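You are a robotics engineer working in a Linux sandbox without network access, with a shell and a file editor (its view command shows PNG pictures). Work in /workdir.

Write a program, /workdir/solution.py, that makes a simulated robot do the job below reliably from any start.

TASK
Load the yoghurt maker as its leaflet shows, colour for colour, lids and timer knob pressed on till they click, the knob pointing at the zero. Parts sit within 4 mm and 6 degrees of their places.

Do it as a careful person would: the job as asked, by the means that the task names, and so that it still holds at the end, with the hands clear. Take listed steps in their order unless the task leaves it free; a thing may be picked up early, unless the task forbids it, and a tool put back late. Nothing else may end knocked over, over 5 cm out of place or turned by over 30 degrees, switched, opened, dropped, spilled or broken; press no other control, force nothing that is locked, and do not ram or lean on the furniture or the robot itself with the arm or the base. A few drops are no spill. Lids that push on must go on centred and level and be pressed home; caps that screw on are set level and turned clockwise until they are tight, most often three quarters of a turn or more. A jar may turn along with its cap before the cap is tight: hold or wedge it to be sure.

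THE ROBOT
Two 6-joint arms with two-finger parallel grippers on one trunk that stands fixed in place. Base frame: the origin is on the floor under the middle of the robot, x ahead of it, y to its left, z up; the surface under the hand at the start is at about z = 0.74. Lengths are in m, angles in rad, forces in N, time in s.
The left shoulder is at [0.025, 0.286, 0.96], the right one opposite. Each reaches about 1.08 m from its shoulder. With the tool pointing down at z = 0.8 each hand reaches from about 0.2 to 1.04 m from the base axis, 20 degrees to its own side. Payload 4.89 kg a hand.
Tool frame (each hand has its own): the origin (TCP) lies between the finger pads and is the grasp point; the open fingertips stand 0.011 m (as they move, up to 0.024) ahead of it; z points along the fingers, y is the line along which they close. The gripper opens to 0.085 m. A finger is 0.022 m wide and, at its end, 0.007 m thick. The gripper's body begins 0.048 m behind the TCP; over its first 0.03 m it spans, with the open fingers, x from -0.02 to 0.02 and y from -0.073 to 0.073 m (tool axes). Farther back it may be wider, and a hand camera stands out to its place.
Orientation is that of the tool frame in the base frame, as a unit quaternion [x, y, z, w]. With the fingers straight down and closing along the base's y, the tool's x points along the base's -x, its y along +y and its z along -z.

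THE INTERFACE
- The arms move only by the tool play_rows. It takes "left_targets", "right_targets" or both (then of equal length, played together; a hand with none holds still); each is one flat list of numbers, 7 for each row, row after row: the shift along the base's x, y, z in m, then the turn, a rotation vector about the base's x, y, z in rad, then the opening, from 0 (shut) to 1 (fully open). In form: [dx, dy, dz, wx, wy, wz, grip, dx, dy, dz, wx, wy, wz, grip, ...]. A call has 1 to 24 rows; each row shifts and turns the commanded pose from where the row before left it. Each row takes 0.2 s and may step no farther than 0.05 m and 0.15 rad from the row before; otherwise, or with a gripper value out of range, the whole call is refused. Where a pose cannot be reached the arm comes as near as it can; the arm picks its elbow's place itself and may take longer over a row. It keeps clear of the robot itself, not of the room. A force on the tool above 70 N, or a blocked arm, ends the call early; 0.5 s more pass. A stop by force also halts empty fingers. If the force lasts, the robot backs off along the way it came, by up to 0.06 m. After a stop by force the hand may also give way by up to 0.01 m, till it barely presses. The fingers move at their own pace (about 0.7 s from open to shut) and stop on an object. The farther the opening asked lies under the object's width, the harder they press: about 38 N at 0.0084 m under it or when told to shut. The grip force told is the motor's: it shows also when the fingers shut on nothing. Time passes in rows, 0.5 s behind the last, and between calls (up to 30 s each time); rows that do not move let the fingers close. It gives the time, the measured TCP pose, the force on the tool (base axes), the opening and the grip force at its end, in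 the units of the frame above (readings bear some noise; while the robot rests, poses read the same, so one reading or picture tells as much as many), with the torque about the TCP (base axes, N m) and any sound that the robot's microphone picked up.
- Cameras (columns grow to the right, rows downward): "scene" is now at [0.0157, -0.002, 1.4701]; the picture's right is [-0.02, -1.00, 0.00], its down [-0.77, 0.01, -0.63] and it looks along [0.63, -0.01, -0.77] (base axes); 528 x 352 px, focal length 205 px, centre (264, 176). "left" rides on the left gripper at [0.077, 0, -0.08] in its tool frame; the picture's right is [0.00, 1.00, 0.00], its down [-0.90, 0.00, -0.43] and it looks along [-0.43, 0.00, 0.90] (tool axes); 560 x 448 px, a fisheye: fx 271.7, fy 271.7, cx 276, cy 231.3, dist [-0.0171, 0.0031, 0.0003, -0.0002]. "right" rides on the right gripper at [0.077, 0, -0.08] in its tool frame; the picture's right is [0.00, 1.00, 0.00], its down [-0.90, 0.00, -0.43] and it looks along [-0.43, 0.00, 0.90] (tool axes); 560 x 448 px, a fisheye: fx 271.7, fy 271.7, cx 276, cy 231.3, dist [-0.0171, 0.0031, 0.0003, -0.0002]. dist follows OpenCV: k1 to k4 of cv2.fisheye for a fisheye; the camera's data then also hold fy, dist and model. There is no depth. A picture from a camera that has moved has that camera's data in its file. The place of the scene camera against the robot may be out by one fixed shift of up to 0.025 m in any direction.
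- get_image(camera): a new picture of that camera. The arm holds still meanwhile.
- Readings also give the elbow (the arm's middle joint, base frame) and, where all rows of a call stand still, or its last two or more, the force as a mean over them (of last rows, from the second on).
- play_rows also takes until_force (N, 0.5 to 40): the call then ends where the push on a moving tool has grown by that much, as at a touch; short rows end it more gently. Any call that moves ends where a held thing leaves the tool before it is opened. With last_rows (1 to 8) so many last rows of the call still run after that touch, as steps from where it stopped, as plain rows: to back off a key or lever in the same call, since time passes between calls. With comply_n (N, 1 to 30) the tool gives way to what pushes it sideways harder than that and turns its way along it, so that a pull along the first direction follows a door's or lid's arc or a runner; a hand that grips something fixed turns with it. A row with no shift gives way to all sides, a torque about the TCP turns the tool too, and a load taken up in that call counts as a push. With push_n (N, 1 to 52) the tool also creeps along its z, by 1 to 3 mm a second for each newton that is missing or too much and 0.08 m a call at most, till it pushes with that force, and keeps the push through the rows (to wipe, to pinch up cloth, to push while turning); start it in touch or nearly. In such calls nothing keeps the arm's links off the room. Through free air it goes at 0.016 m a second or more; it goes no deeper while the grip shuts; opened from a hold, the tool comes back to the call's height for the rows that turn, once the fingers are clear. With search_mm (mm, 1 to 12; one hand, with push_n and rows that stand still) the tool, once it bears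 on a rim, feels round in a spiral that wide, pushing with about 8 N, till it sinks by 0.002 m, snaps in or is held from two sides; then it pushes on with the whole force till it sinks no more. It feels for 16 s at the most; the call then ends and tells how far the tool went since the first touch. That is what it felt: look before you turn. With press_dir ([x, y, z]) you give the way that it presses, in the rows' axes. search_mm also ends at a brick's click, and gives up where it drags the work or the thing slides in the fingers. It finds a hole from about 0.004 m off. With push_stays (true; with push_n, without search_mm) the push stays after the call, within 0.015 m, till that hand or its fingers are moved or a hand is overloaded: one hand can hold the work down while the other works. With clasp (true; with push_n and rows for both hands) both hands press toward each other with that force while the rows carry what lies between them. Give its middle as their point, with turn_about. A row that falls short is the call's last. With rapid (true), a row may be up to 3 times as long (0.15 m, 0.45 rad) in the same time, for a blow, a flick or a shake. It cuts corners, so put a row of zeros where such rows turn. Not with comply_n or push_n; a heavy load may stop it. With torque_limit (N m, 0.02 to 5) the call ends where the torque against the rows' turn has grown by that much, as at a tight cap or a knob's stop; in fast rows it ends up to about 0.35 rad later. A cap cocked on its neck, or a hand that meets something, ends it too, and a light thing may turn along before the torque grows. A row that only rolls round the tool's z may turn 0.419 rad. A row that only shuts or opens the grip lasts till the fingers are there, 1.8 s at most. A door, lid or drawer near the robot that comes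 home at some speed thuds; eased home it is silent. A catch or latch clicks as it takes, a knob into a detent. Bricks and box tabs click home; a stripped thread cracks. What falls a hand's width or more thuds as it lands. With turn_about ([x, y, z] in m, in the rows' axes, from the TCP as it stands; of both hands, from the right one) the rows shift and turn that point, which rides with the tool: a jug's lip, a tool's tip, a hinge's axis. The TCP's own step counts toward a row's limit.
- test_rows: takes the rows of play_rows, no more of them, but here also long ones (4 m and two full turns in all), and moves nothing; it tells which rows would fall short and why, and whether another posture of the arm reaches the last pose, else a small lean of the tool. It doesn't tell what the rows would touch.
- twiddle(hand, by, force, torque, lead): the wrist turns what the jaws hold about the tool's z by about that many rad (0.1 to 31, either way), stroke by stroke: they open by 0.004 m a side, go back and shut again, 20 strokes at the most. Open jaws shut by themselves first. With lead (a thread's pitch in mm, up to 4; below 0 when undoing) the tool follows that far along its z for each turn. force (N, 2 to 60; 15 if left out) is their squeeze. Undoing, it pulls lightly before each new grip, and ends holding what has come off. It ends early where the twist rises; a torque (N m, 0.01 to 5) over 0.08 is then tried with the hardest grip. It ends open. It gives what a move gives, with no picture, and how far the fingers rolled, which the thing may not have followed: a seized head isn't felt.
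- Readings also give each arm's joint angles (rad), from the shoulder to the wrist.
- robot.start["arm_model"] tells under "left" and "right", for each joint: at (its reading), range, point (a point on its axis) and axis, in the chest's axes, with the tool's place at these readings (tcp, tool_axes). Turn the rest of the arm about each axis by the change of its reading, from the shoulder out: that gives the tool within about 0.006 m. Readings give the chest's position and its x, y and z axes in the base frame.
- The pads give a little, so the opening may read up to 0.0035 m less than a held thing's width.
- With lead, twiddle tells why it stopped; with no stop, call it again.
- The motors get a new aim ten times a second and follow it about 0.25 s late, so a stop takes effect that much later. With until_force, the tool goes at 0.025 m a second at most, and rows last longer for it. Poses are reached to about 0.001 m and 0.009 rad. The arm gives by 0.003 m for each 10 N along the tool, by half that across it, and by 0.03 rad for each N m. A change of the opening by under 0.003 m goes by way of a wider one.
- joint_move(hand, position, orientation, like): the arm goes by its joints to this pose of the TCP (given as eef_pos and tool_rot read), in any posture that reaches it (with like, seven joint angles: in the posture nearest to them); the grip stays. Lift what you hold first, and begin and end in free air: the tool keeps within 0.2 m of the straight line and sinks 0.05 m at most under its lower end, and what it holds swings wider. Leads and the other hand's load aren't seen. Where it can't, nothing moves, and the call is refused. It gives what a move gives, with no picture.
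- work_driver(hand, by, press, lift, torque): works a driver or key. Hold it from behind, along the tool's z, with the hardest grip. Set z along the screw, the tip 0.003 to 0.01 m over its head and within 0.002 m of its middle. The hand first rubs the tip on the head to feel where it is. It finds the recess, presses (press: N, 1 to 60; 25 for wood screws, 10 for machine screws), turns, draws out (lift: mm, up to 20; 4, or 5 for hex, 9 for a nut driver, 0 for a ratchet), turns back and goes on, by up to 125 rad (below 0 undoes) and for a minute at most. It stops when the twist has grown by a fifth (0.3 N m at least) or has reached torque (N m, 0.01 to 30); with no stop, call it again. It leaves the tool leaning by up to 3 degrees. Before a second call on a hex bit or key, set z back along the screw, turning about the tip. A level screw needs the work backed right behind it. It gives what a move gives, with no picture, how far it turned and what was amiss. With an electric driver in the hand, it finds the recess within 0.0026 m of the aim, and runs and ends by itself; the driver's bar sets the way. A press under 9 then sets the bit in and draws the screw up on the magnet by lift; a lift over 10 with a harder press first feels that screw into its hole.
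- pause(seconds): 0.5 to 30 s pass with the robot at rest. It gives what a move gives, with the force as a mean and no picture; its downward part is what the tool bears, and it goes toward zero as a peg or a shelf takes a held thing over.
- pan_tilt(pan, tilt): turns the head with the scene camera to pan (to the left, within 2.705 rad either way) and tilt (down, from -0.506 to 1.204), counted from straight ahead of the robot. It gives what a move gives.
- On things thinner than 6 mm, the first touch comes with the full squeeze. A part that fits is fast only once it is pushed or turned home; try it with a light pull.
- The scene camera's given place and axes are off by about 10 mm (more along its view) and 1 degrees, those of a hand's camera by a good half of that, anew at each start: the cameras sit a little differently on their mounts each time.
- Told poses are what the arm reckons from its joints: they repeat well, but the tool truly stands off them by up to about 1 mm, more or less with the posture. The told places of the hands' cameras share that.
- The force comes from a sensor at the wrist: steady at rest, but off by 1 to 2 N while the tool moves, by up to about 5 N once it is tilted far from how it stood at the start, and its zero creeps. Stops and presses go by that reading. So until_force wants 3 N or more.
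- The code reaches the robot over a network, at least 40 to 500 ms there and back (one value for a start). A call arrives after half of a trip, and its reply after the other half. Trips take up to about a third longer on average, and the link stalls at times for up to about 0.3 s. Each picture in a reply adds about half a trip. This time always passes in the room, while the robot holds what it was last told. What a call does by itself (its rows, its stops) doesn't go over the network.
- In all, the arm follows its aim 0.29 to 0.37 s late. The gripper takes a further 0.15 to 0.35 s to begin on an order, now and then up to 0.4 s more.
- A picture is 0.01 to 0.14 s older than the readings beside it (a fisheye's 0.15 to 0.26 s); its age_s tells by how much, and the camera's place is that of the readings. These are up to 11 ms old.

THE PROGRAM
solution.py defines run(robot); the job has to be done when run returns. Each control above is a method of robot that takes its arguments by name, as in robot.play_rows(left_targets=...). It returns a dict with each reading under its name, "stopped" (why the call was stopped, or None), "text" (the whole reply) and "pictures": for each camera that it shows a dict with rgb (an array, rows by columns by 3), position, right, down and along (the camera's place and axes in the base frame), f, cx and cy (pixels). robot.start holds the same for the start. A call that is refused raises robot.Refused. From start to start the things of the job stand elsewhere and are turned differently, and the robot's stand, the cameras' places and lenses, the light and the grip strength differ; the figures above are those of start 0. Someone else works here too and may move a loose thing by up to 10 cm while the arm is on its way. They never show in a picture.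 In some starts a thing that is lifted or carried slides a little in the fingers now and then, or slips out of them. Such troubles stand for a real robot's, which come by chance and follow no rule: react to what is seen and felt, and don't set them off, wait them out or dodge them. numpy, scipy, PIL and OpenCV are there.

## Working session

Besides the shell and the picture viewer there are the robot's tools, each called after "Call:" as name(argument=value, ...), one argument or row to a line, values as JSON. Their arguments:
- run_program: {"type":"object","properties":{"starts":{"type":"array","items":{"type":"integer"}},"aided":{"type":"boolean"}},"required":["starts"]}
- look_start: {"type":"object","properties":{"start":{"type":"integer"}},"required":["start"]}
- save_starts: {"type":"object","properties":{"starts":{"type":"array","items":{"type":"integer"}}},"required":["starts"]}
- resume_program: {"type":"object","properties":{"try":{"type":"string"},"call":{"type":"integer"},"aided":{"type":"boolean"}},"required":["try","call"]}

Start 0 reads:
time: 0.0
left_eef_pos: [0.537, 0.1582, 1.0958]
left_tool_rot: [0.001, 1.0, 0.003, -0.001]
left_wrist_force: [0.0, 0.0, 0.0]
left_wrist_torque: [0.0, 0.0, 0.0]
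left_finger_gap: 0.0853
left_grasp_force: 0.1
left_joint angles: [0.255, 0.093, 0.0, 1.593, 1.682, 1.574, 0.253]
left_elbow: [0.096, 0.4028, 1.3829]
right_eef_pos: [0.6347, -0.3705, 1.0409]
right_tool_rot: [0.0, 1.0, 0.0, 0.001]
right_wrist_force: [0.0, 0.0, 0.0]
right_wrist_torque: [0.0, 0.0, 0.0]
right_finger_gap: 0.0853
right_grasp_force: 0.0
right_joint angles: [-0.148, 0.19, 0.0, 1.625, 1.815, 1.571, -0.148]
right_elbow: [0.1412, -0.425, 1.3769]
chest position: [0.0, -0.0001, 0.96]
chest axes: [[1.0, 0.0, 0.0], [0.0, 1.0, 0.0], [0.0, 0.0, 1.0]]
head pan, tilt: [-0.019, 0.885]
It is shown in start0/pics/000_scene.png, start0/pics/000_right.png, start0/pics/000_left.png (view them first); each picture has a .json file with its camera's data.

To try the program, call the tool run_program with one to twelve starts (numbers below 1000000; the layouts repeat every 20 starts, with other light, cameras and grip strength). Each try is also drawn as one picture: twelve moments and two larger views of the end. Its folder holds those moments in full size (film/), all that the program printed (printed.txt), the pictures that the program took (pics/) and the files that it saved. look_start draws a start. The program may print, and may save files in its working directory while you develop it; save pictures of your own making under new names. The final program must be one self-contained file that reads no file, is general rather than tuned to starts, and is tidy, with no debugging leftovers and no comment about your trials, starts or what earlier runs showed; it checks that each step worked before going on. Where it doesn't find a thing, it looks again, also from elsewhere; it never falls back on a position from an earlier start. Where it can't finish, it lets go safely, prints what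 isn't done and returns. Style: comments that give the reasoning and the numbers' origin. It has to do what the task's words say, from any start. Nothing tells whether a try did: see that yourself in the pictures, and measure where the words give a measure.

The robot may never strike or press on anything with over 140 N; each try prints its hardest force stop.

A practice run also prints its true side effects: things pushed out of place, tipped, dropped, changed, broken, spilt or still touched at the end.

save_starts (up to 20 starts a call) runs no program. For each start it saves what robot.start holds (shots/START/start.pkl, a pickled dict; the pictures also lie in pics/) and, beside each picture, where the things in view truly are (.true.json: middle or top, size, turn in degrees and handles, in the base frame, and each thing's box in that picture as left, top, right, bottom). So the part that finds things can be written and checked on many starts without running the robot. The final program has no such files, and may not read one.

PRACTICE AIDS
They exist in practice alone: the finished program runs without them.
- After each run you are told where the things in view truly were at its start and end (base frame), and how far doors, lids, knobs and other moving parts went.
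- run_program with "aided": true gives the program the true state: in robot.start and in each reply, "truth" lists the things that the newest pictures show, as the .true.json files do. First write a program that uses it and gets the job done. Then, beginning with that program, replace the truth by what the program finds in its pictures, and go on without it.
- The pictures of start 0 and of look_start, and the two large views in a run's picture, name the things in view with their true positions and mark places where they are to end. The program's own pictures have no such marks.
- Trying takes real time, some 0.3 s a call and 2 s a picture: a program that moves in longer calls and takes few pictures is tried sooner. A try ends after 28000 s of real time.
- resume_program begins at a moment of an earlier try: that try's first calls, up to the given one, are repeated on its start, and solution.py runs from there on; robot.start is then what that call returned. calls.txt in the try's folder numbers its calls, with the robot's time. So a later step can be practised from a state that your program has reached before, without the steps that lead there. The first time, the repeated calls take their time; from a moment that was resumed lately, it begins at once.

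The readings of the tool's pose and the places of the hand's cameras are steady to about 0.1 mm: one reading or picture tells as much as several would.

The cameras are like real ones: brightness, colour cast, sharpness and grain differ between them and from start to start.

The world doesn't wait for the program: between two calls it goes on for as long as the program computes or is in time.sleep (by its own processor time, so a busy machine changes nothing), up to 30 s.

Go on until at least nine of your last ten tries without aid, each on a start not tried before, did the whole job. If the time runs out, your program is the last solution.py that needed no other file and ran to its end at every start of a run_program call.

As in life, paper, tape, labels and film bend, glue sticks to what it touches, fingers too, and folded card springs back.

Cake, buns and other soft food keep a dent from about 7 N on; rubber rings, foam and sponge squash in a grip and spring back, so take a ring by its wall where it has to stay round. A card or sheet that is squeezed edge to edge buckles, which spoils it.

```bash
cd /workdir; ls -laR . | head -50; for f in start0/pics/*.json; do echo $f; cat $f; echo; done; nproc; python3 -c "import cv2, scipy, numpy; print(cv2.__version__, scipy.__version__, numpy.__version__)"
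```

```text
.:
total 16
drwxr-xr-x  4 agent agent 4096 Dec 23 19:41 .
drwxr-xr-x 22 root  root  4096 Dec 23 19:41 ..
drwxr-xr-x  2 agent agent 4096 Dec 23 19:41 pics
drwxr-xr-x  3 agent agent 4096 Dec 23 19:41 start0

./pics:
total 8
drwxr-xr-x 2 agent agent 4096 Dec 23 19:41 .
drwxr-xr-x 4 agent agent 4096 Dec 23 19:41 ..

./start0:
total 12
drwxr-xr-x 3 agent agent 4096 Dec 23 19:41 .
drwxr-xr-x 4 agent agent 4096 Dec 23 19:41 ..
drwxr-xr-x 2 agent agent 4096 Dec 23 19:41 pics

./start0/pics:
total 956
drwxr-xr-x 2 agent agent   4096 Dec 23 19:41 .
drwxr-xr-x 3 agent agent   4096 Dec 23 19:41 ..
-rw-r--r-- 1 agent agent    270 Jan  1  1970 000_left.json
-rw-r--r-- 1 agent agent 334101 Jan  1  1970 000_left.png
-rw-r--r-- 1 agent agent    273 Jan  1  1970 000_right.json
-rw-r--r-- 1 agent agent 345819 Jan  1  1970 000_right.png
-rw-r--r-- 1 agent agent    198 Jan  1  1970 000_scene.json
-rw-r--r-- 1 agent agent 270462 Jan  1  1970 000_scene.png
start0/pics/000_left.json
{"position": [0.4604, 0.1587, 1.1769], "right": [0.0023, 1.0, 0.0049], "down": [0.9038, -0.0041, 0.428], "along": [0.428, 0.0034, -0.9038], "f": 271.7, "cx": 276.0, "cy": 231.3, "fy": 271.7, "dist": [-0.0171, 0.0031, 0.0003, -0.0002], "model": "fisheye", "age_s": 0.227}
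start0/pics/000_right.json
{"position": [0.5578, -0.3706, 1.1203], "right": [0.0009, 1.0, 0.0008], "down": [0.9022, -0.0011, 0.4314], "along": [0.4314, 0.0002, -0.9022], "f": 271.7, "cx": 276.0, "cy": 231.3, "fy": 271.7, "dist": [-0.0171, 0.0031, 0.0003, -0.0002], "model": "fisheye", "age_s": 0.189}
start0/pics/000_scene.json
{"position": [0.0157, -0.002, 1.4701], "right": [-0.0194, -0.9998, 0.0], "down": [-0.7738, 0.015, -0.6333], "along": [0.6332, -0.0123, -0.7739], "f": 205.3, "cx": 264.0, "cy": 176.0, "age_s": 0.114}
2
4.12.0 1.16.1 2.3.5
```

View /workdir/start0/pics/000_scene.png

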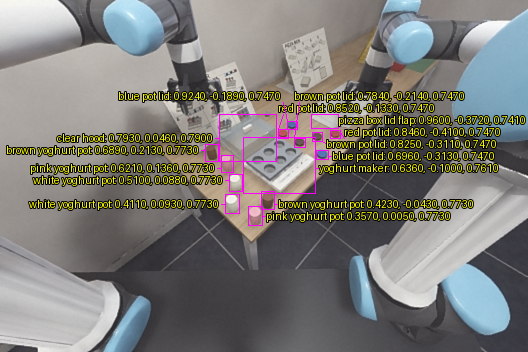

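View /workdir/start0/pics/000_left.png

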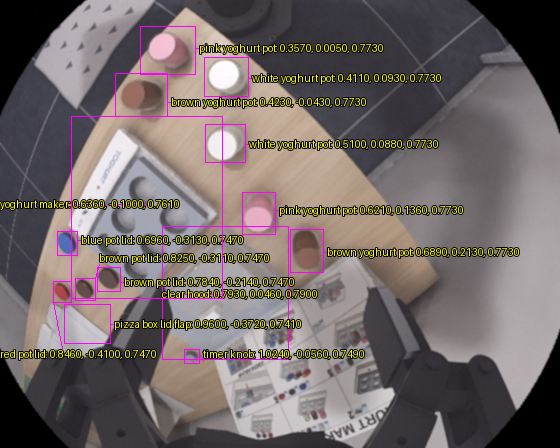

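View /workdir/start0/pics/000_right.png

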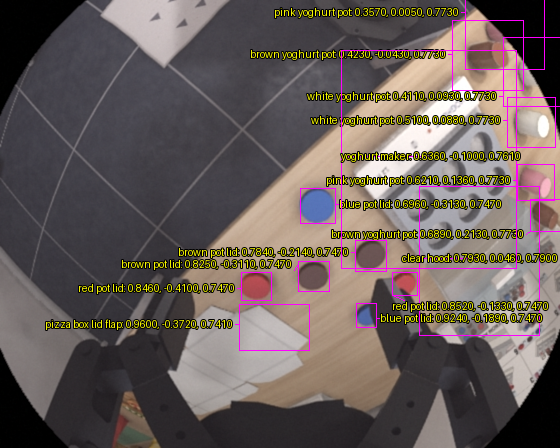

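Call:
save_starts(
  starts=[0,1,2,3,4,5,6,7,8,9,10,11,12,13,14,15,16,17,18,19],
)

```text
shots/0: start.pkl, pics/000_scene.true.json, pics/000_right.true.json, pics/000_left.true.json
shots/1: start.pkl, pics/000_scene.true.json, pics/000_right.true.json, pics/000_left.true.json
shots/2: start.pkl, pics/000_scene.true.json, pics/000_right.true.json, pics/000_left.true.json
shots/3: start.pkl, pics/000_scene.true.json, pics/000_right.true.json, pics/000_left.true.json
shots/4: start.pkl, pics/000_scene.true.json, pics/000_right.true.json, pics/000_left.true.json
shots/5: start.pkl, pics/000_scene.true.json, pics/000_right.true.json, pics/000_left.true.json
shots/6: start.pkl, pics/000_scene.true.json, pics/000_right.true.json, pics/000_left.true.json
shots/7: start.pkl, pics/000_scene.true.json, pics/000_right.true.json, pics/000_left.true.json
shots/8: start.pkl, pics/000_scene.true.json, pics/000_right.true.json, pics/000_left.true.json
shots/9: start.pkl, pics/000_scene.true.json, pics/000_right.true.json, pics/000_left.true.json
shots/10: start.pkl, pics/000_scene.true.json, pics/000_right.true.json, pics/000_left.true.json
shots/11: start.pkl, pics/000_scene.true.json, pics/000_right.true.json, pics/000_left.true.json
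shots/12: start.pkl, pics/000_scene.true.json, pics/000_right.true.json, pics/000_left.true.json
shots/13: start.pkl, pics/000_scene.true.json, pics/000_right.true.json, pics/000_left.true.json
shots/14: start.pkl, pics/000_scene.true.json, pics/000_right.true.json, pics/000_left.true.json
shots/15: start.pkl, pics/000_scene.true.json, pics/000_right.true.json, pics/000_left.true.json
shots/16: start.pkl, pics/000_scene.true.json, pics/000_right.true.json, pics/000_left.true.json
shots/17: start.pkl, pics/000_scene.true.json, pics/000_right.true.json, pics/000_left.true.json
shots/18: start.pkl, pics/000_scene.true.json, pics/000_right.true.json, pics/000_left.true.json
shots/19: start.pkl, pics/000_scene.true.json, pics/000_right.true.json, pics/000_left.true.json
```

```bash
cd /workdir; ls shots/0 shots/0/pics; cat shots/0/pics/000_scene.true.json; echo; cat shots/0/pics/000_left.true.json; python3 -c "
import pickle
s=pickle.load(open('shots/0/start.pkl','rb'))
for k,v in s.items():
    if k=='pictures':
        for c,p in v.items(): print(c,{a:(b if a!='rgb' else b.shape) for a,b in p.items()})
    else: print(k,':',v)
"
```

```text
shots/0:
pics
start.pkl

shots/0/pics:
000_left.json
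000_left.png
000_left.true.json
000_right.json
000_right.png
000_right.true.json
000_scene.json
000_scene.png
000_scene.true.json
{"time_s": 0.0, "things": [{"name": "pink yoghurt pot", "centre": [0.357, 0.005, 0.773], "size": [0.05, 0.05, 0.066], "yaw": 143.0, "tilt": 0, "foot_top_z": [0.74, 0.806], "box": [248, 206, 262, 225]}, {"name": "brown yoghurt pot", "centre": [0.423, -0.043, 0.773], "size": [0.05, 0.05, 0.066], "yaw": -8.0, "tilt": 0, "foot_top_z": [0.74, 0.806], "box": [261, 191, 274, 209]}, {"name": "white yoghurt pot", "centre": [0.411, 0.093, 0.773], "size": [0.05, 0.05, 0.066], "yaw": -43.0, "tilt": 0, "foot_top_z": [0.74, 0.806], "box": [225, 194, 239, 213]}, {"name": "pink yoghurt pot", "centre": [0.621, 0.136, 0.773], "size": [0.05, 0.05, 0.066], "yaw": 67.0, "tilt": 0, "foot_top_z": [0.74, 0.806], "box": [221, 155, 233, 172]}, {"name": "brown yoghurt pot", "centre": [0.689, 0.213, 0.773], "size": [0.05, 0.05, 0.066], "yaw": 54.0, "tilt": 0, "foot_top_z": [0.74, 0.806], "box": [205, 144, 218, 161]}, {"name": "white yoghurt pot", "centre": [0.51, 0.088, 0.773], "size": [0.05, 0.05, 0.066], "yaw": 42.0, "tilt": 0, "foot_top_z": [0.74, 0.806], "box": [229, 174, 242, 191]}, {"name": "clear hood", "centre": [0.793, 0.046, 0.79], "size": [0.232, 0.16, 0.1], "yaw": 133.0, "tilt": 0, "foot_top_z": [0.74, 0.84], "box": [219, 114, 276, 161]}, {"name": "red pot lid", "centre": [0.852, -0.133, 0.747], "size": [0.052, 0.052, 0.014], "yaw": -34.0, "tilt": 0, "foot_top_z": [0.74, 0.754], "box": [278, 129, 288, 138]}, {"name": "brown pot lid", "centre": [0.825, -0.311, 0.747], "size": [0.052, 0.052, 0.014], "yaw": 44.0, "tilt": 0, "foot_top_z": [0.74, 0.754], "box": [312, 132, 322, 141]}, {"name": "blue pot lid", "centre": [0.696, -0.313, 0.747], "size": [0.052, 0.052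, 0.014], "yaw": 33.0, "tilt": 0, "foot_top_z": [0.74, 0.754], "box": [316, 150, 328, 159]}, {"name": "red pot lid", "centre": [0.846, -0.41, 0.747], "size": [0.052, 0.052, 0.014], "yaw": -180.0, "tilt": 0, "foot_top_z": [0.74, 0.754], "box": [330, 130, 340, 138]}, {"name": "brown pot lid", "centre": [0.784, -0.214, 0.747], "size": [0.052, 0.052, 0.014], "yaw": 141.0, "tilt": 0, "foot_top_z": [0.74, 0.754], "box": [294, 138, 305, 147]}, {"name": "blue pot lid", "centre": [0.924, -0.189, 0.747], "size": [0.052, 0.052, 0.014], "yaw": 80.0, "tilt": 0, "foot_top_z": [0.74, 0.754], "box": [287, 121, 297, 129]}, {"name": "timer knob", "centre": [1.024, -0.056, 0.749], "size": [0.032, 0.032, 0.018], "yaw": -150.0, "tilt": 0, "foot_top_z": [0.74, 0.758]}, {"name": "yoghurt maker", "centre": [0.636, -0.1, 0.761], "size": [0.244, 0.226, 0.042], "yaw": -45.0, "tilt": 0, "foot_top_z": [0.74, 0.782], "box": [243, 137, 315, 193]}, {"name": "pizza box lid flap", "centre": [0.96, -0.372, 0.741], "handles": [[0.95, -0.361, 0.741]], "moves": "turns", "axis": [0.71, 0.71, 0.0], "pivot": [0.976, -0.388, 0.741], "now": 0.0, "shut_open": [90.0, 0.0], "box": [311, 114, 338, 128]}]}
{"time_s": 0.0, "things": [{"name": "pink yoghurt pot", "centre": [0.357, 0.005, 0.773], "size": [0.05, 0.05, 0.066], "yaw": 143.0, "tilt": 0, "foot_top_z": [0.74, 0.806], "box": [140, 26, 195, 74]}, {"name": "brown yoghurt pot", "centre": [0.423, -0.043, 0.773], "size": [0.05, 0.05, 0.066], "yaw": -8.0, "tilt": 0, "foot_top_z": [0.74, 0.806], "box": [115, 73, 167, 116]}, {"name": "white yoghurt pot", "centre": [0.411, 0.093, 0.773], "size": [0.05, 0.05, 0.066], "yaw": -43.0, "tilt": 0, "foot_top_z": [0.74, 0.806], "box": [204, 57, 248, 96]}, {"name": "pink yoghurt pot", "centre": [0.621, 0.136, 0.773], "size": [0.05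, 0.05, 0.066], "yaw": 67.0, "tilt": 0, "foot_top_z": [0.74, 0.806], "box": [242, 192, 275, 234]}, {"name": "brown yoghurt pot", "centre": [0.689, 0.213, 0.773], "size": [0.05, 0.05, 0.066], "yaw": 54.0, "tilt": 0, "foot_top_z": [0.74, 0.806], "box": [290, 229, 323, 272]}, {"name": "white yoghurt pot", "centre": [0.51, 0.088, 0.773], "size": [0.05, 0.05, 0.066], "yaw": 42.0, "tilt": 0, "foot_top_z": [0.74, 0.806], "box": [205, 124, 245, 162]}, {"name": "clear hood", "centre": [0.793, 0.046, 0.79], "size": [0.232, 0.16, 0.1], "yaw": 133.0, "tilt": 0, "foot_top_z": [0.74, 0.84], "box": [162, 226, 288, 359]}, {"name": "red pot lid", "centre": [0.852, -0.133, 0.747], "size": [0.052, 0.052, 0.014], "yaw": -34.0, "tilt": 0, "foot_top_z": [0.74, 0.754]}, {"name": "brown pot lid", "centre": [0.825, -0.311, 0.747], "size": [0.052, 0.052, 0.014], "yaw": 44.0, "tilt": 0, "foot_top_z": [0.74, 0.754], "box": [75, 278, 95, 300]}, {"name": "blue pot lid", "centre": [0.696, -0.313, 0.747], "size": [0.052, 0.052, 0.014], "yaw": 33.0, "tilt": 0, "foot_top_z": [0.74, 0.754], "box": [57, 231, 77, 255]}, {"name": "red pot lid", "centre": [0.846, -0.41, 0.747], "size": [0.052, 0.052, 0.014], "yaw": -180.0, "tilt": 0, "foot_top_z": [0.74, 0.754], "box": [53, 281, 71, 302]}, {"name": "brown pot lid", "centre": [0.784, -0.214, 0.747], "size": [0.052, 0.052, 0.014], "yaw": 141.0, "tilt": 0, "foot_top_z": [0.74, 0.754], "box": [97, 267, 120, 291]}, {"name": "blue pot lid", "centre": [0.924, -0.189, 0.747], "size": [0.052, 0.052, 0.014], "yaw": 80.0, "tilt": 0, "foot_top_z": [0.74, 0.754]}, {"name": "timer knob", "centre": [1.024, -0.056, 0.749], "size": [0.032, 0.032, 0.018], "yaw": -150.0, "tilt": 0, "foot_top_z": [0.74, 0.758], "box": [184, 349, 199, 363]}, {"name": "yoghurt maker", "centre": [0.636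, -0.1, 0.761], "size": [0.244, 0.226, 0.042], "yaw": -45.0, "tilt": 0, "foot_top_z": [0.74, 0.782], "box": [71, 116, 222, 298]}, {"name": "pizza box lid flap", "centre": [0.96, -0.372, 0.741], "handles": [[0.95, -0.361, 0.741]], "moves": "turns", "axis": [0.71, 0.71, 0.0], "pivot": [0.976, -0.388, 0.741], "now": 0.0, "shut_open": [90.0, 0.0], "box": [64, 304, 110, 343]}]}stopped : None
text : time: 0.0
left_eef_pos: [0.537, 0.1582, 1.0958]
left_tool_rot: [0.001, 1.0, 0.003, -0.001]
left_wrist_force: [0.0, 0.0, 0.0]
left_wrist_torque: [0.0, 0.0, 0.0]
left_finger_gap: 0.0853
left_grasp_force: 0.1
left_joint angles: [0.255, 0.093, 0.0, 1.593, 1.682, 1.574, 0.253]
left_elbow: [0.096, 0.4028, 1.3829]
right_eef_pos: [0.6347, -0.3705, 1.0409]
right_tool_rot: [0.0, 1.0, 0.0, 0.001]
right_wrist_force: [0.0, 0.0, 0.0]
right_wrist_torque: [0.0, 0.0, 0.0]
right_finger_gap: 0.0853
right_grasp_force: 0.0
right_joint angles: [-0.148, 0.19, 0.0, 1.625, 1.815, 1.571, -0.148]
right_elbow: [0.1412, -0.425, 1.3769]
chest position: [0.0, -0.0001, 0.96]
chest axes: [[1.0, 0.0, 0.0], [0.0, 1.0, 0.0], [0.0, 0.0, 1.0]]
head pan, tilt: [-0.019, 0.885]
time : 0.0
left_eef_pos : [0.537, 0.1582, 1.0958]
left_tool_rot : [0.001, 1.0, 0.003, -0.001]
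left_wrist_force : [0.0, 0.0, 0.0]
left_wrist_torque : [0.0, 0.0, 0.0]
left_finger_gap : 0.0853
left_grasp_force : 0.1
left_joint angles : [0.255, 0.093, 0.0, 1.593, 1.682, 1.574, 0.253]
left_elbow : [0.096, 0.4028, 1.3829]
right_eef_pos : [0.6347, -0.3705, 1.0409]
right_tool_rot : [0.0, 1.0, 0.0, 0.001]
right_wrist_force : [0.0, 0.0, 0.0]
right_wrist_torque : [0.0, 0.0, 0.0]
right_finger_gap : 0.0853
right_grasp_force : 0.0
right_joint angles : [-0.148, 0.19, 0.0, 1.625, 1.815, 1.571, -0.148]
right_elbow : [0.1412, -0.425, 1.3769]
chest position : [0.0, -0.0001, 0.96]
chest axes : [[1.0, 0.0, 0.0], [0.0, 1.0, 0.0], [0.0, 0.0, 1.0]]
head pan, tilt : [-0.019, 0.885]
scene {'position': array([ 0.0157, -0.002 ,  1.4701]), 'right': array([-0.0194, -0.9998,  0.    ]), 'down': array([-0.7738,  0.015 , -0.6333]), 'along': array([ 0.6332, -0.0123, -0.7739]), 'f': 205.3, 'cx': 264.0, 'cy': 176.0, 'age_s': 0.114, 'rgb': (352, 528, 3)}
right {'position': array([ 0.5578, -0.3706,  1.1203]), 'right': array([9.e-04, 1.e+00, 8.e-04]), 'down': array([ 0.9022, -0.0011,  0.4314]), 'along': array([ 4.314e-01,  2.000e-04, -9.022e-01]), 'f': 271.7, 'cx': 276.0, 'cy': 231.3, 'fy': 271.7, 'dist': array([-0.0171,  0.0031,  0.0003, -0.0002]), 'model': 'fisheye', 'age_s': 0.189, 'rgb': (448, 560, 3)}
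left {'position': array([0.4604, 0.1587, 1.1769]), 'right': array([0.0023, 1.    , 0.0049]), 'down': array([ 0.9038, -0.0041,  0.428 ]), 'along': array([ 0.428 ,  0.0034, -0.9038]), 'f': 271.7, 'cx': 276.0, 'cy': 231.3, 'fy': 271.7, 'dist': array([-0.0171,  0.0031,  0.0003, -0.0002]), 'model': 'fisheye', 'age_s': 0.227, 'rgb': (448, 560, 3)}
arm_model : {'left': {'at': [0.25464, 0.0918, 0.0, 1.59418, 1.68302, 1.57464, 0.25307], 'range': [[-2.96706, 2.96706], [-1.65806, 1.95477], [0.0, 0.0], [0.03491, 2.86234], [-1.15192, 4.76475], [-2.96706, 2.96706], [-3.05433, 3.05433]], 'point': [[0.06, 0.42, 0.0], [0.0253, 0.2864, 0.0], [0.0253, 0.2864, 0.0], [0.0959, 0.4034, 0.4232], [0.4728, 0.3053, 0.3782], [0.4408, 0.1824, 0.3782], [0.5374, 0.1577, 0.2779]], 'axis': [[0.0, 0.0, -1.0], [0.2518, 0.9678, 0.0], [0.0, 0.0, 0.0], [0.2518, 0.9678, 0.0], [-0.2518, -0.9678, 0.0], [0.9678, -0.2518, -0.0029], [0.0019, -0.0044, 1.0]], 'slides': [False, False, False, False, False, False, False], 'tcp': [0.5371, 0.1583, 0.1359], 'tool_axes': [[-1.0, 0.0015, 0.0019], [0.0016, 1.0, 0.0044], [-0.0019, 0.0044, -1.0]]}, 'right': {'at': [-0.14853, 0.19024, 0.0, 1.62403, 1.81567, 1.57045, -0.14853], 'range': [[-2.96706, 2.96706], [-1.65806, 1.95477], [0.0, 0.0], [0.03491, 2.86234], [-1.15192, 4.76475], [-2.96706, 2.96706], [-3.05433, 3.05433]], 'point': [[0.06, -0.42, 0.0], [0.0804, -0.2835, 0.0], [0.0804, -0.2835, 0.0], [0.1405, -0.425, 0.4173], [0.5168, -0.4813, 0.3228], [0.5356, -0.3557, 0.3228], [0.6346, -0.3705, 0.2229]], 'axis': [[0.0, 0.0, 1.0], [0.148, 0.989, 0.0], [0.0, 0.0, 0.0], [0.148, 0.989, 0.0], [-0.148, -0.989, 0.0], [-0.989, 0.148, -0.0014], [0.0014, 0.0001, -1.0]], 'slides': [False, False, False, False, False, False, False], 'tcp': [0.6348, -0.3705, 0.0809], 'tool_axes': [[-1.0, 0.0001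, -0.0014], [0.0001, 1.0, 0.0001], [0.0014, 0.0001, -1.0]]}}
```

Call:
look_start(
  start=1,
)

```text
time: 0.0
left_eef_pos: [0.5429, 0.2861, 1.02]
left_tool_rot: [0.0, 1.0, 0.0, 0.0]
left_wrist_force: [0.0, 0.0, 0.0]
left_wrist_torque: [0.0, 0.0, 0.0]
left_finger_gap: 0.0851
left_grasp_force: 0.0
left_joint angles: [0.0, 0.024, 0.0, 1.864, 1.888, 1.571, 0.0]
left_elbow: [0.071, 0.413, 1.385]
right_eef_pos: [0.5455, -0.1271, 1.0592]
right_tool_rot: [0.0, 1.0, 0.001, 0.0]
right_wrist_force: [0.0, 0.0, 0.0]
right_wrist_torque: [0.0, 0.0, 0.0]
right_finger_gap: 0.0851
right_grasp_force: 0.1
right_joint angles: [0.304, 0.159, 0.0, 1.614, 1.772, 1.569, 0.304]
right_elbow: [0.122, -0.3929, 1.38]
chest position: [0.0002, -0.0001, 0.9599]
chest axes: [[1.0, 0.0, 0.0], [0.0, 1.0, 0.0], [0.0, 0.0, 1.0]]
head pan, tilt: [0.19, 0.846]
pictures: runs/002_start1/pics/000_scene.png, runs/002_start1/pics/000_right.png, runs/002_start1/pics/000_left.png
```

```bash
cd /workdir; mkdir -p v; cat > mont.py <<'E'
import sys,cv2,numpy as np
def mont(files,out,cols=2,scale=1.0):
    ims=[cv2.imread(f) if isinstance(f,str) else f for f in files]
    ims=[cv2.resize(i,None,fx=scale,fy=scale,interpolation=cv2.INTER_CUBIC) for i in ims]
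    h=max(i.shape[0] for i in ims);w=max(i.shape[1] for i in ims)
    rows=(len(ims)+cols-1)//cols
    M=np.zeros((rows*h,cols*w,3),np.uint8)
    for k,i in enumerate(ims):
        M[(k//cols)*h:(k//cols)*h+i.shape[0],(k%cols)*w:(k%cols)*w+i.shape[1]]=i
    cv2.imwrite(out,M)
if __name__=='__main__':
    mont(sys.argv[4:],sys.argv[1],int(sys.argv[2]),float(sys.argv[3]))
E
python3 mont.py v/a.png 3 1.2 $(for i in 0 1 2 3 4 5 6 7 8; do echo shots/$i/pics/000_scene.png; done)
python3 mont.py v/b.png 3 1.2 $(for i in 9 10 11 12 13 14 15 16 17 18 19; do echo shots/$i/pics/000_scene.png; done)
python3 - <<'E'
import json,pickle
for s in range(20):
    T=json.load(open(f'/workdir/shots/{s}/pics/000_scene.true.json'))['things']
    st=pickle.load(open(f'/workdir/shots/{s}/start.pkl','rb'))
    print('---',s,st['left_eef_pos'],st['right_eef_pos'],st['head pan, tilt'])
    print('; '.join(f"{t['name'].replace(' yoghurt','').replace(' pot lid','L')} {t['centre'][0]:.2f},{t['centre'][1]:.2f}"+(f",z{t['foot_top_z'][0]} y{t['yaw']} {t['size']}" if t['name'] in('yoghurt maker','clear hood','timer knob') else '') for t in T))
E
```

```text
--- 0 [0.537, 0.1582, 1.0958] [0.6347, -0.3705, 1.0409] [-0.019, 0.885]
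pink pot 0.36,0.01; brown pot 0.42,-0.04; white pot 0.41,0.09; pink pot 0.62,0.14; brown pot 0.69,0.21; white pot 0.51,0.09; clear hood 0.79,0.05,z0.74 y133.0 [0.232, 0.16, 0.1]; redL 0.85,-0.13; brownL 0.82,-0.31; blueL 0.70,-0.31; redL 0.85,-0.41; brownL 0.78,-0.21; blueL 0.92,-0.19; timer knob 1.02,-0.06,z0.74 y-150.0 [0.032, 0.032, 0.018]; yoghurt maker 0.64,-0.10,z0.74 y-45.0 [0.244, 0.226, 0.042]; pizza box lid flap 0.96,-0.37
--- 1 [0.5429, 0.2861, 1.02] [0.5455, -0.1271, 1.0592] [0.19, 0.846]
pink pot 0.40,0.24; brown pot 0.42,0.09; white pot 0.53,0.31; pink pot 0.67,0.34; brown pot 0.57,0.24; white pot 0.48,0.18; clear hood 0.79,0.20,z0.74 y-50.0 [0.232, 0.16, 0.1]; redL 0.85,-0.02; brownL 0.91,-0.09; blueL 0.72,-0.20; redL 0.86,-0.18; brownL 0.79,-0.09; blueL 1.04,-0.07; timer knob 0.90,0.07,z0.74 y22.0 [0.032, 0.032, 0.018]; yoghurt maker 0.64,0.04,z0.74 y-45.0 [0.244, 0.226, 0.042]
--- 2 [0.5899, 0.1802, 1.0278] [0.5968, -0.3334, 1.0601] [-0.047, 0.895]
pink pot 0.34,0.03; brown pot 0.38,-0.06; white pot 0.44,0.11; pink pot 0.52,0.18; brown pot 0.65,0.26; white pot 0.46,-0.00; clear hood 0.77,0.09,z0.74 y-53.0 [0.232, 0.16, 0.1]; redL 0.93,-0.13; brownL 0.85,-0.34; blueL 0.72,-0.32; redL 0.79,-0.41; brownL 0.83,-0.21; blueL 0.98,-0.24; timer knob 0.86,-0.07,z0.74 y2.0 [0.032, 0.032, 0.018]; yoghurt maker 0.64,-0.10,z0.74 y-45.0 [0.244, 0.226, 0.042]; yoghurt maker leaflet 0.95,0.21
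--- 3 [0.5027, 0.3204, 1.0604] [0.6566, -0.2531, 1.0849] [0.068, 0.895]
pink pot 0.35,0.16; brown pot 0.40,0.09; white pot 0.48,0.26; pink pot 0.54,0.33; brown pot 0.61,0.26; white pot 0.51,0.15; clear hood 0.77,0.16,z0.74 y142.0 [0.232, 0.16, 0.1]; redL 0.85,-0.01; brownL 0.84,-0.20; blueL 0.63,-0.20; redL 0.79,-0.28; brownL 0.69,-0.16; blueL 0.88,-0.11; timer knob 0.92,0.03,z0.74 y69.0 [0.032, 0.032, 0.018]; yoghurt maker 0.60,0.01,z0.74 y-45.0 [0.244, 0.226, 0.042]; pizza box lid flap 0.93,-0.27
--- 4 [0.6929, 0.3981, 1.0084] [0.5369, -0.1609, 1.0235] [0.007, 0.892]
pink pot 0.60,0.23; brown pot 0.44,0.03; white pot 0.34,0.07; pink pot 0.67,0.33; brown pot 0.49,0.10; white pot 0.41,0.14; clear hood 0.80,0.12,z0.74 y137.0 [0.232, 0.16, 0.1]; redL 0.89,-0.22; brownL 0.84,-0.31; blueL 0.70,-0.25; redL 0.77,-0.36; brownL 0.84,-0.10; blueL 0.95,-0.02; timer knob 1.00,-0.08,z0.74 y-138.0 [0.032, 0.032, 0.018]; yoghurt maker 0.64,-0.03,z0.74 y-45.0 [0.244, 0.226, 0.042]; yoghurt maker leaflet 0.95,0.26
--- 5 [0.6129, 0.271, 1.0505] [0.6936, -0.4123, 1.0471] [-0.003, 0.927]
pink pot 0.54,0.13; brown pot 0.46,0.06; white pot 0.39,0.11; pink pot 0.59,0.20; brown pot 0.53,0.26; white pot 0.31,0.04; clear hood 0.75,0.09,z0.74 y137.0 [0.232, 0.16, 0.1]; redL 0.78,-0.12; brownL 0.76,-0.30; blueL 0.66,-0.28; redL 0.80,-0.38; brownL 0.72,-0.20; blueL 0.88,-0.23; timer knob 0.86,-0.14,z0.74 y167.0 [0.032, 0.032, 0.018]; pizza box lid flap 0.93,-0.34; pizza box left lid wing 0.93,-0.49
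--- 6 [0.4934, 0.3341, 1.0799] [0.6327, -0.1921, 1.0879] [0.169, 0.906]
pink pot 0.33,0.24; brown pot 0.36,0.09; white pot 0.52,0.35; pink pot 0.47,0.22; brown pot 0.41,0.27; white pot 0.43,0.15; clear hood 0.72,0.21,z0.74 y132.0 [0.232, 0.16, 0.1]; redL 0.81,-0.03; brownL 0.81,-0.14; blueL 0.68,-0.21; redL 0.76,-0.25; brownL 0.69,-0.07; blueL 0.94,-0.06; timer knob 0.92,0.04,z0.74 y82.0 [0.032, 0.032, 0.018]; yoghurt maker 0.56,0.04,z0.74 y-45.0 [0.244, 0.226, 0.042]; pizza box lid flap 0.89,-0.23
--- 7 [0.5245, 0.1974, 1.0565] [0.5391, -0.2798, 1.0118] [-0.18, 0.897]
pink pot 0.46,0.12; brown pot 0.48,0.01; white pot 0.55,0.20; pink pot 0.55,0.06; brown pot 0.64,0.18; white pot 0.66,0.28; clear hood 0.85,0.15,z0.74 y-52.0 [0.232, 0.16, 0.1]; redL 0.95,-0.05; brownL 0.91,-0.21; blueL 0.79,-0.24; redL 0.88,-0.33; brownL 0.89,-0.11; blueL 1.01,-0.10; timer knob 1.04,0.03,z0.74 y67.0 [0.032, 0.032, 0.018]; yoghurt maker 0.71,-0.03,z0.74 y-45.0 [0.244, 0.226, 0.042]
--- 8 [0.5267, 0.1911, 1.0847] [0.6037, -0.2154, 1.0264] [-0.024, 0.904]
pink pot 0.37,0.11; brown pot 0.46,0.07; white pot 0.58,0.31; pink pot 0.52,0.22; brown pot 0.62,0.21; white pot 0.54,0.13; clear hood 0.76,0.10,z0.74 y135.0 [0.232, 0.16, 0.1]; redL 0.78,-0.25; brownL 0.84,-0.18; blueL 0.66,-0.24; redL 0.77,-0.38; brownL 0.73,-0.17; blueL 0.95,-0.12; timer knob 0.90,0.02,z0.74 y77.0 [0.032, 0.032, 0.018]; yoghurt maker 0.60,-0.06,z0.74 y-45.0 [0.244, 0.226, 0.042]; pizza box lid flap 0.93,-0.34
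--- 9 [0.679, 0.2448, 1.0406] [0.5723, -0.1968, 0.9972] [0.038, 0.862]
pink pot 0.60,0.11; brown pot 0.45,0.01; white pot 0.47,0.12; pink pot 0.64,0.26; brown pot 0.51,0.19; white pot 0.53,0.07; clear hood 0.83,0.10,z0.74 y135.0 [0.232, 0.16, 0.1]; redL 0.90,-0.13; brownL 0.94,-0.26; blueL 0.72,-0.27; redL 0.79,-0.32; brownL 0.81,-0.19; blueL 0.99,-0.07; timer knob 0.93,-0.02,z0.74 y134.0 [0.032, 0.032, 0.018]; yoghurt maker 0.67,-0.06,z0.74 y-45.0 [0.244, 0.226, 0.042]; yoghurt maker leaflet 0.93,0.29
--- 10 [0.5787, 0.4697, 1.0036] [0.5443, -0.1345, 1.0122] [0.143, 0.895]
pink pot 0.33,0.21; brown pot 0.43,0.15; white pot 0.63,0.37; pink pot 0.59,0.30; brown pot 0.49,0.35; white pot 0.40,0.25; clear hood 0.76,0.24,z0.74 y133.0 [0.232, 0.16, 0.1]; redL 0.80,0.05; brownL 0.82,-0.20; blueL 0.64,-0.16; redL 0.78,-0.12; brownL 0.70,-0.06; blueL 0.95,0.10; timer knob 0.87,0.09,z0.74 y112.0 [0.032, 0.032, 0.018]; yoghurt maker 0.60,0.08,z0.74 y-45.0 [0.244, 0.226, 0.042]; yoghurt maker leaflet 0.92,0.39
--- 11 [0.5985, 0.3181, 1.0435] [0.627, -0.2564, 1.0667] [0.023, 0.869]
pink pot 0.59,0.20; brown pot 0.41,0.16; white pot 0.51,0.23; pink pot 0.48,0.09; brown pot 0.54,0.31; white pot 0.66,0.32; clear hood 0.81,0.20,z0.74 y128.0 [0.232, 0.16, 0.1]; redL 0.90,0.04; brownL 0.93,-0.16; blueL 0.74,-0.19; redL 0.88,-0.23; brownL 0.88,-0.07; blueL 1.05,-0.10; timer knob 0.99,0.00,z0.74 y58.0 [0.032, 0.032, 0.018]; yoghurt maker 0.67,0.01,z0.74 y-45.0 [0.244, 0.226, 0.042]; yoghurt maker leaflet 0.99,0.31
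--- 12 [0.6737, 0.33, 1.0071] [0.6292, -0.3327, 1.0892] [-0.061, 0.955]
pink pot 0.27,0.03; brown pot 0.37,0.01; white pot 0.43,0.18; pink pot 0.53,0.19; brown pot 0.47,0.23; white pot 0.48,0.08; clear hood 0.73,0.12,z0.74 y139.0 [0.232, 0.16, 0.1]; redL 0.78,-0.12; brownL 0.80,-0.25; blueL 0.68,-0.29; redL 0.78,-0.38; brownL 0.71,-0.20; blueL 0.85,-0.03; timer knob 0.94,0.02,z0.74 y47.0 [0.032, 0.032, 0.018]; yoghurt maker leaflet 0.84,0.31; yoghurt maker 0.60,-0.06,z0.74 y-45.0 [0.244, 0.226, 0.042]
--- 13 [0.7313, 0.3083, 0.989] [0.5935, -0.3202, 1.0847] [0.002, 0.904]
pink pot 0.35,0.07; brown pot 0.41,0.01; white pot 0.58,0.30; pink pot 0.57,0.16; brown pot 0.65,0.24; white pot 0.46,0.09; clear hood 0.76,0.10,z0.74 y135.0 [0.232, 0.16, 0.1]; redL 0.82,-0.12; brownL 0.86,-0.26; blueL 0.68,-0.26; redL 0.75,-0.34; brownL 0.76,-0.19; blueL 0.94,-0.12; timer knob 0.86,-0.07,z0.74 y-120.0 [0.032, 0.032, 0.018]; yoghurt maker leaflet 0.95,0.20; yoghurt maker 0.60,-0.06,z0.74 y-45.0 [0.244, 0.226, 0.042]
--- 14 [0.6904, 0.3649, 0.995] [0.5219, -0.2051, 1.0003] [0.01, 0.934]
pink pot 0.30,0.13; brown pot 0.36,0.06; white pot 0.47,0.26; pink pot 0.62,0.24; brown pot 0.55,0.34; white pot 0.44,0.13; clear hood 0.77,0.15,z0.74 y134.0 [0.232, 0.16, 0.1]; redL 0.83,-0.08; brownL 0.90,-0.17; blueL 0.67,-0.29; redL 0.73,-0.11; brownL 0.74,-0.22; blueL 0.92,0.06; timer knob 0.88,-0.01,z0.74 y-161.0 [0.032, 0.032, 0.018]; yoghurt maker leaflet 0.92,0.32; yoghurt maker 0.60,0.01,z0.74 y-45.0 [0.244, 0.226, 0.042]
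--- 15 [0.6728, 0.4203, 1.0536] [0.547, -0.1228, 1.0333] [0.047, 0.948]
pink pot 0.38,0.26; brown pot 0.38,0.12; white pot 0.43,0.18; pink pot 0.50,0.23; brown pot 0.29,0.18; white pot 0.47,0.34; clear hood 0.72,0.19,z0.74 y134.0 [0.232, 0.16, 0.1]; redL 0.79,0.00; brownL 0.78,-0.16; blueL 0.63,-0.17; redL 0.69,-0.24; brownL 0.72,-0.07; blueL 0.83,-0.09; timer knob 0.89,0.01,z0.74 y-8.0 [0.032, 0.032, 0.018]; yoghurt maker leaflet 0.81,0.40; yoghurt maker 0.56,0.04,z0.74 y-45.0 [0.244, 0.226, 0.042]
--- 16 [0.5831, 0.2173, 0.9896] [0.622, -0.3169, 1.0392] [-0.094, 0.834]
pink pot 0.55,0.14; brown pot 0.48,-0.06; white pot 0.74,0.18; pink pot 0.45,0.05; brown pot 0.65,0.22; white pot 0.62,0.09; clear hood 0.86,0.06,z0.74 y131.0 [0.232, 0.16, 0.1]; redL 0.99,-0.18; brownL 0.91,-0.31; blueL 0.75,-0.33; redL 0.84,-0.38; brownL 0.86,-0.24; blueL 1.09,-0.20; yoghurt maker 0.71,-0.10,z0.74 y-45.0 [0.244, 0.226, 0.042]; yoghurt maker leaflet 0.99,0.23
--- 17 [0.5272, 0.1925, 0.9976] [0.6086, -0.2222, 1.0606] [-0.031, 0.876]
pink pot 0.40,0.10; brown pot 0.39,-0.01; white pot 0.53,0.13; pink pot 0.44,0.15; brown pot 0.61,0.20; white pot 0.48,0.07; clear hood 0.77,0.10,z0.74 y133.0 [0.232, 0.16, 0.1]; redL 0.83,-0.18; brownL 0.85,-0.27; blueL 0.65,-0.28; redL 0.70,-0.34; brownL 0.72,-0.20; blueL 0.88,-0.08; timer knob 0.94,0.01,z0.74 y-69.0 [0.032, 0.032, 0.018]; yoghurt maker 0.60,-0.06,z0.74 y-45.0 [0.244, 0.226, 0.042]; yoghurt maker leaflet 0.87,0.29
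--- 18 [0.5927, 0.2572, 1.0523] [0.5333, -0.173, 1.0864] [0.173, 0.929]
pink pot 0.38,0.31; brown pot 0.39,0.22; white pot 0.68,0.21; pink pot 0.52,0.31; brown pot 0.69,0.31; white pot 0.49,0.23; clear hood 0.70,0.02,z0.74 y89.0 [0.232, 0.16, 0.1]; redL 0.58,-0.16; brownL 0.52,-0.25; blueL 0.42,-0.16; redL 0.43,-0.28; brownL 0.50,-0.15; blueL 0.72,-0.27; timer knob 0.66,-0.20,z0.74 y-176.0 [0.032, 0.032, 0.018]; yoghurt maker 0.48,0.03,z0.74 y-90.0 [0.244, 0.226, 0.042]; pizza box lid flap 0.52,-0.39
--- 19 [0.5936, 0.251, 1.0118] [0.5821, -0.2671, 1.004] [-0.009, 0.852]
pink pot 0.42,0.05; brown pot 0.53,0.04; white pot 0.51,0.15; pink pot 0.56,0.22; brown pot 0.64,0.27; white pot 0.62,0.15; clear hood 0.81,0.10,z0.74 y137.0 [0.232, 0.16, 0.1]; redL 0.87,-0.12; brownL 0.94,-0.27; blueL 0.76,-0.27; redL 0.84,-0.32; brownL 0.82,-0.20; blueL 1.01,-0.09; timer knob 0.96,-0.04,z0.74 y-105.0 [0.032, 0.032, 0.018]; yoghurt maker 0.67,-0.06,z0.74 y-45.0 [0.244, 0.226, 0.042]; yoghurt maker leaflet 0.94,0.28
```

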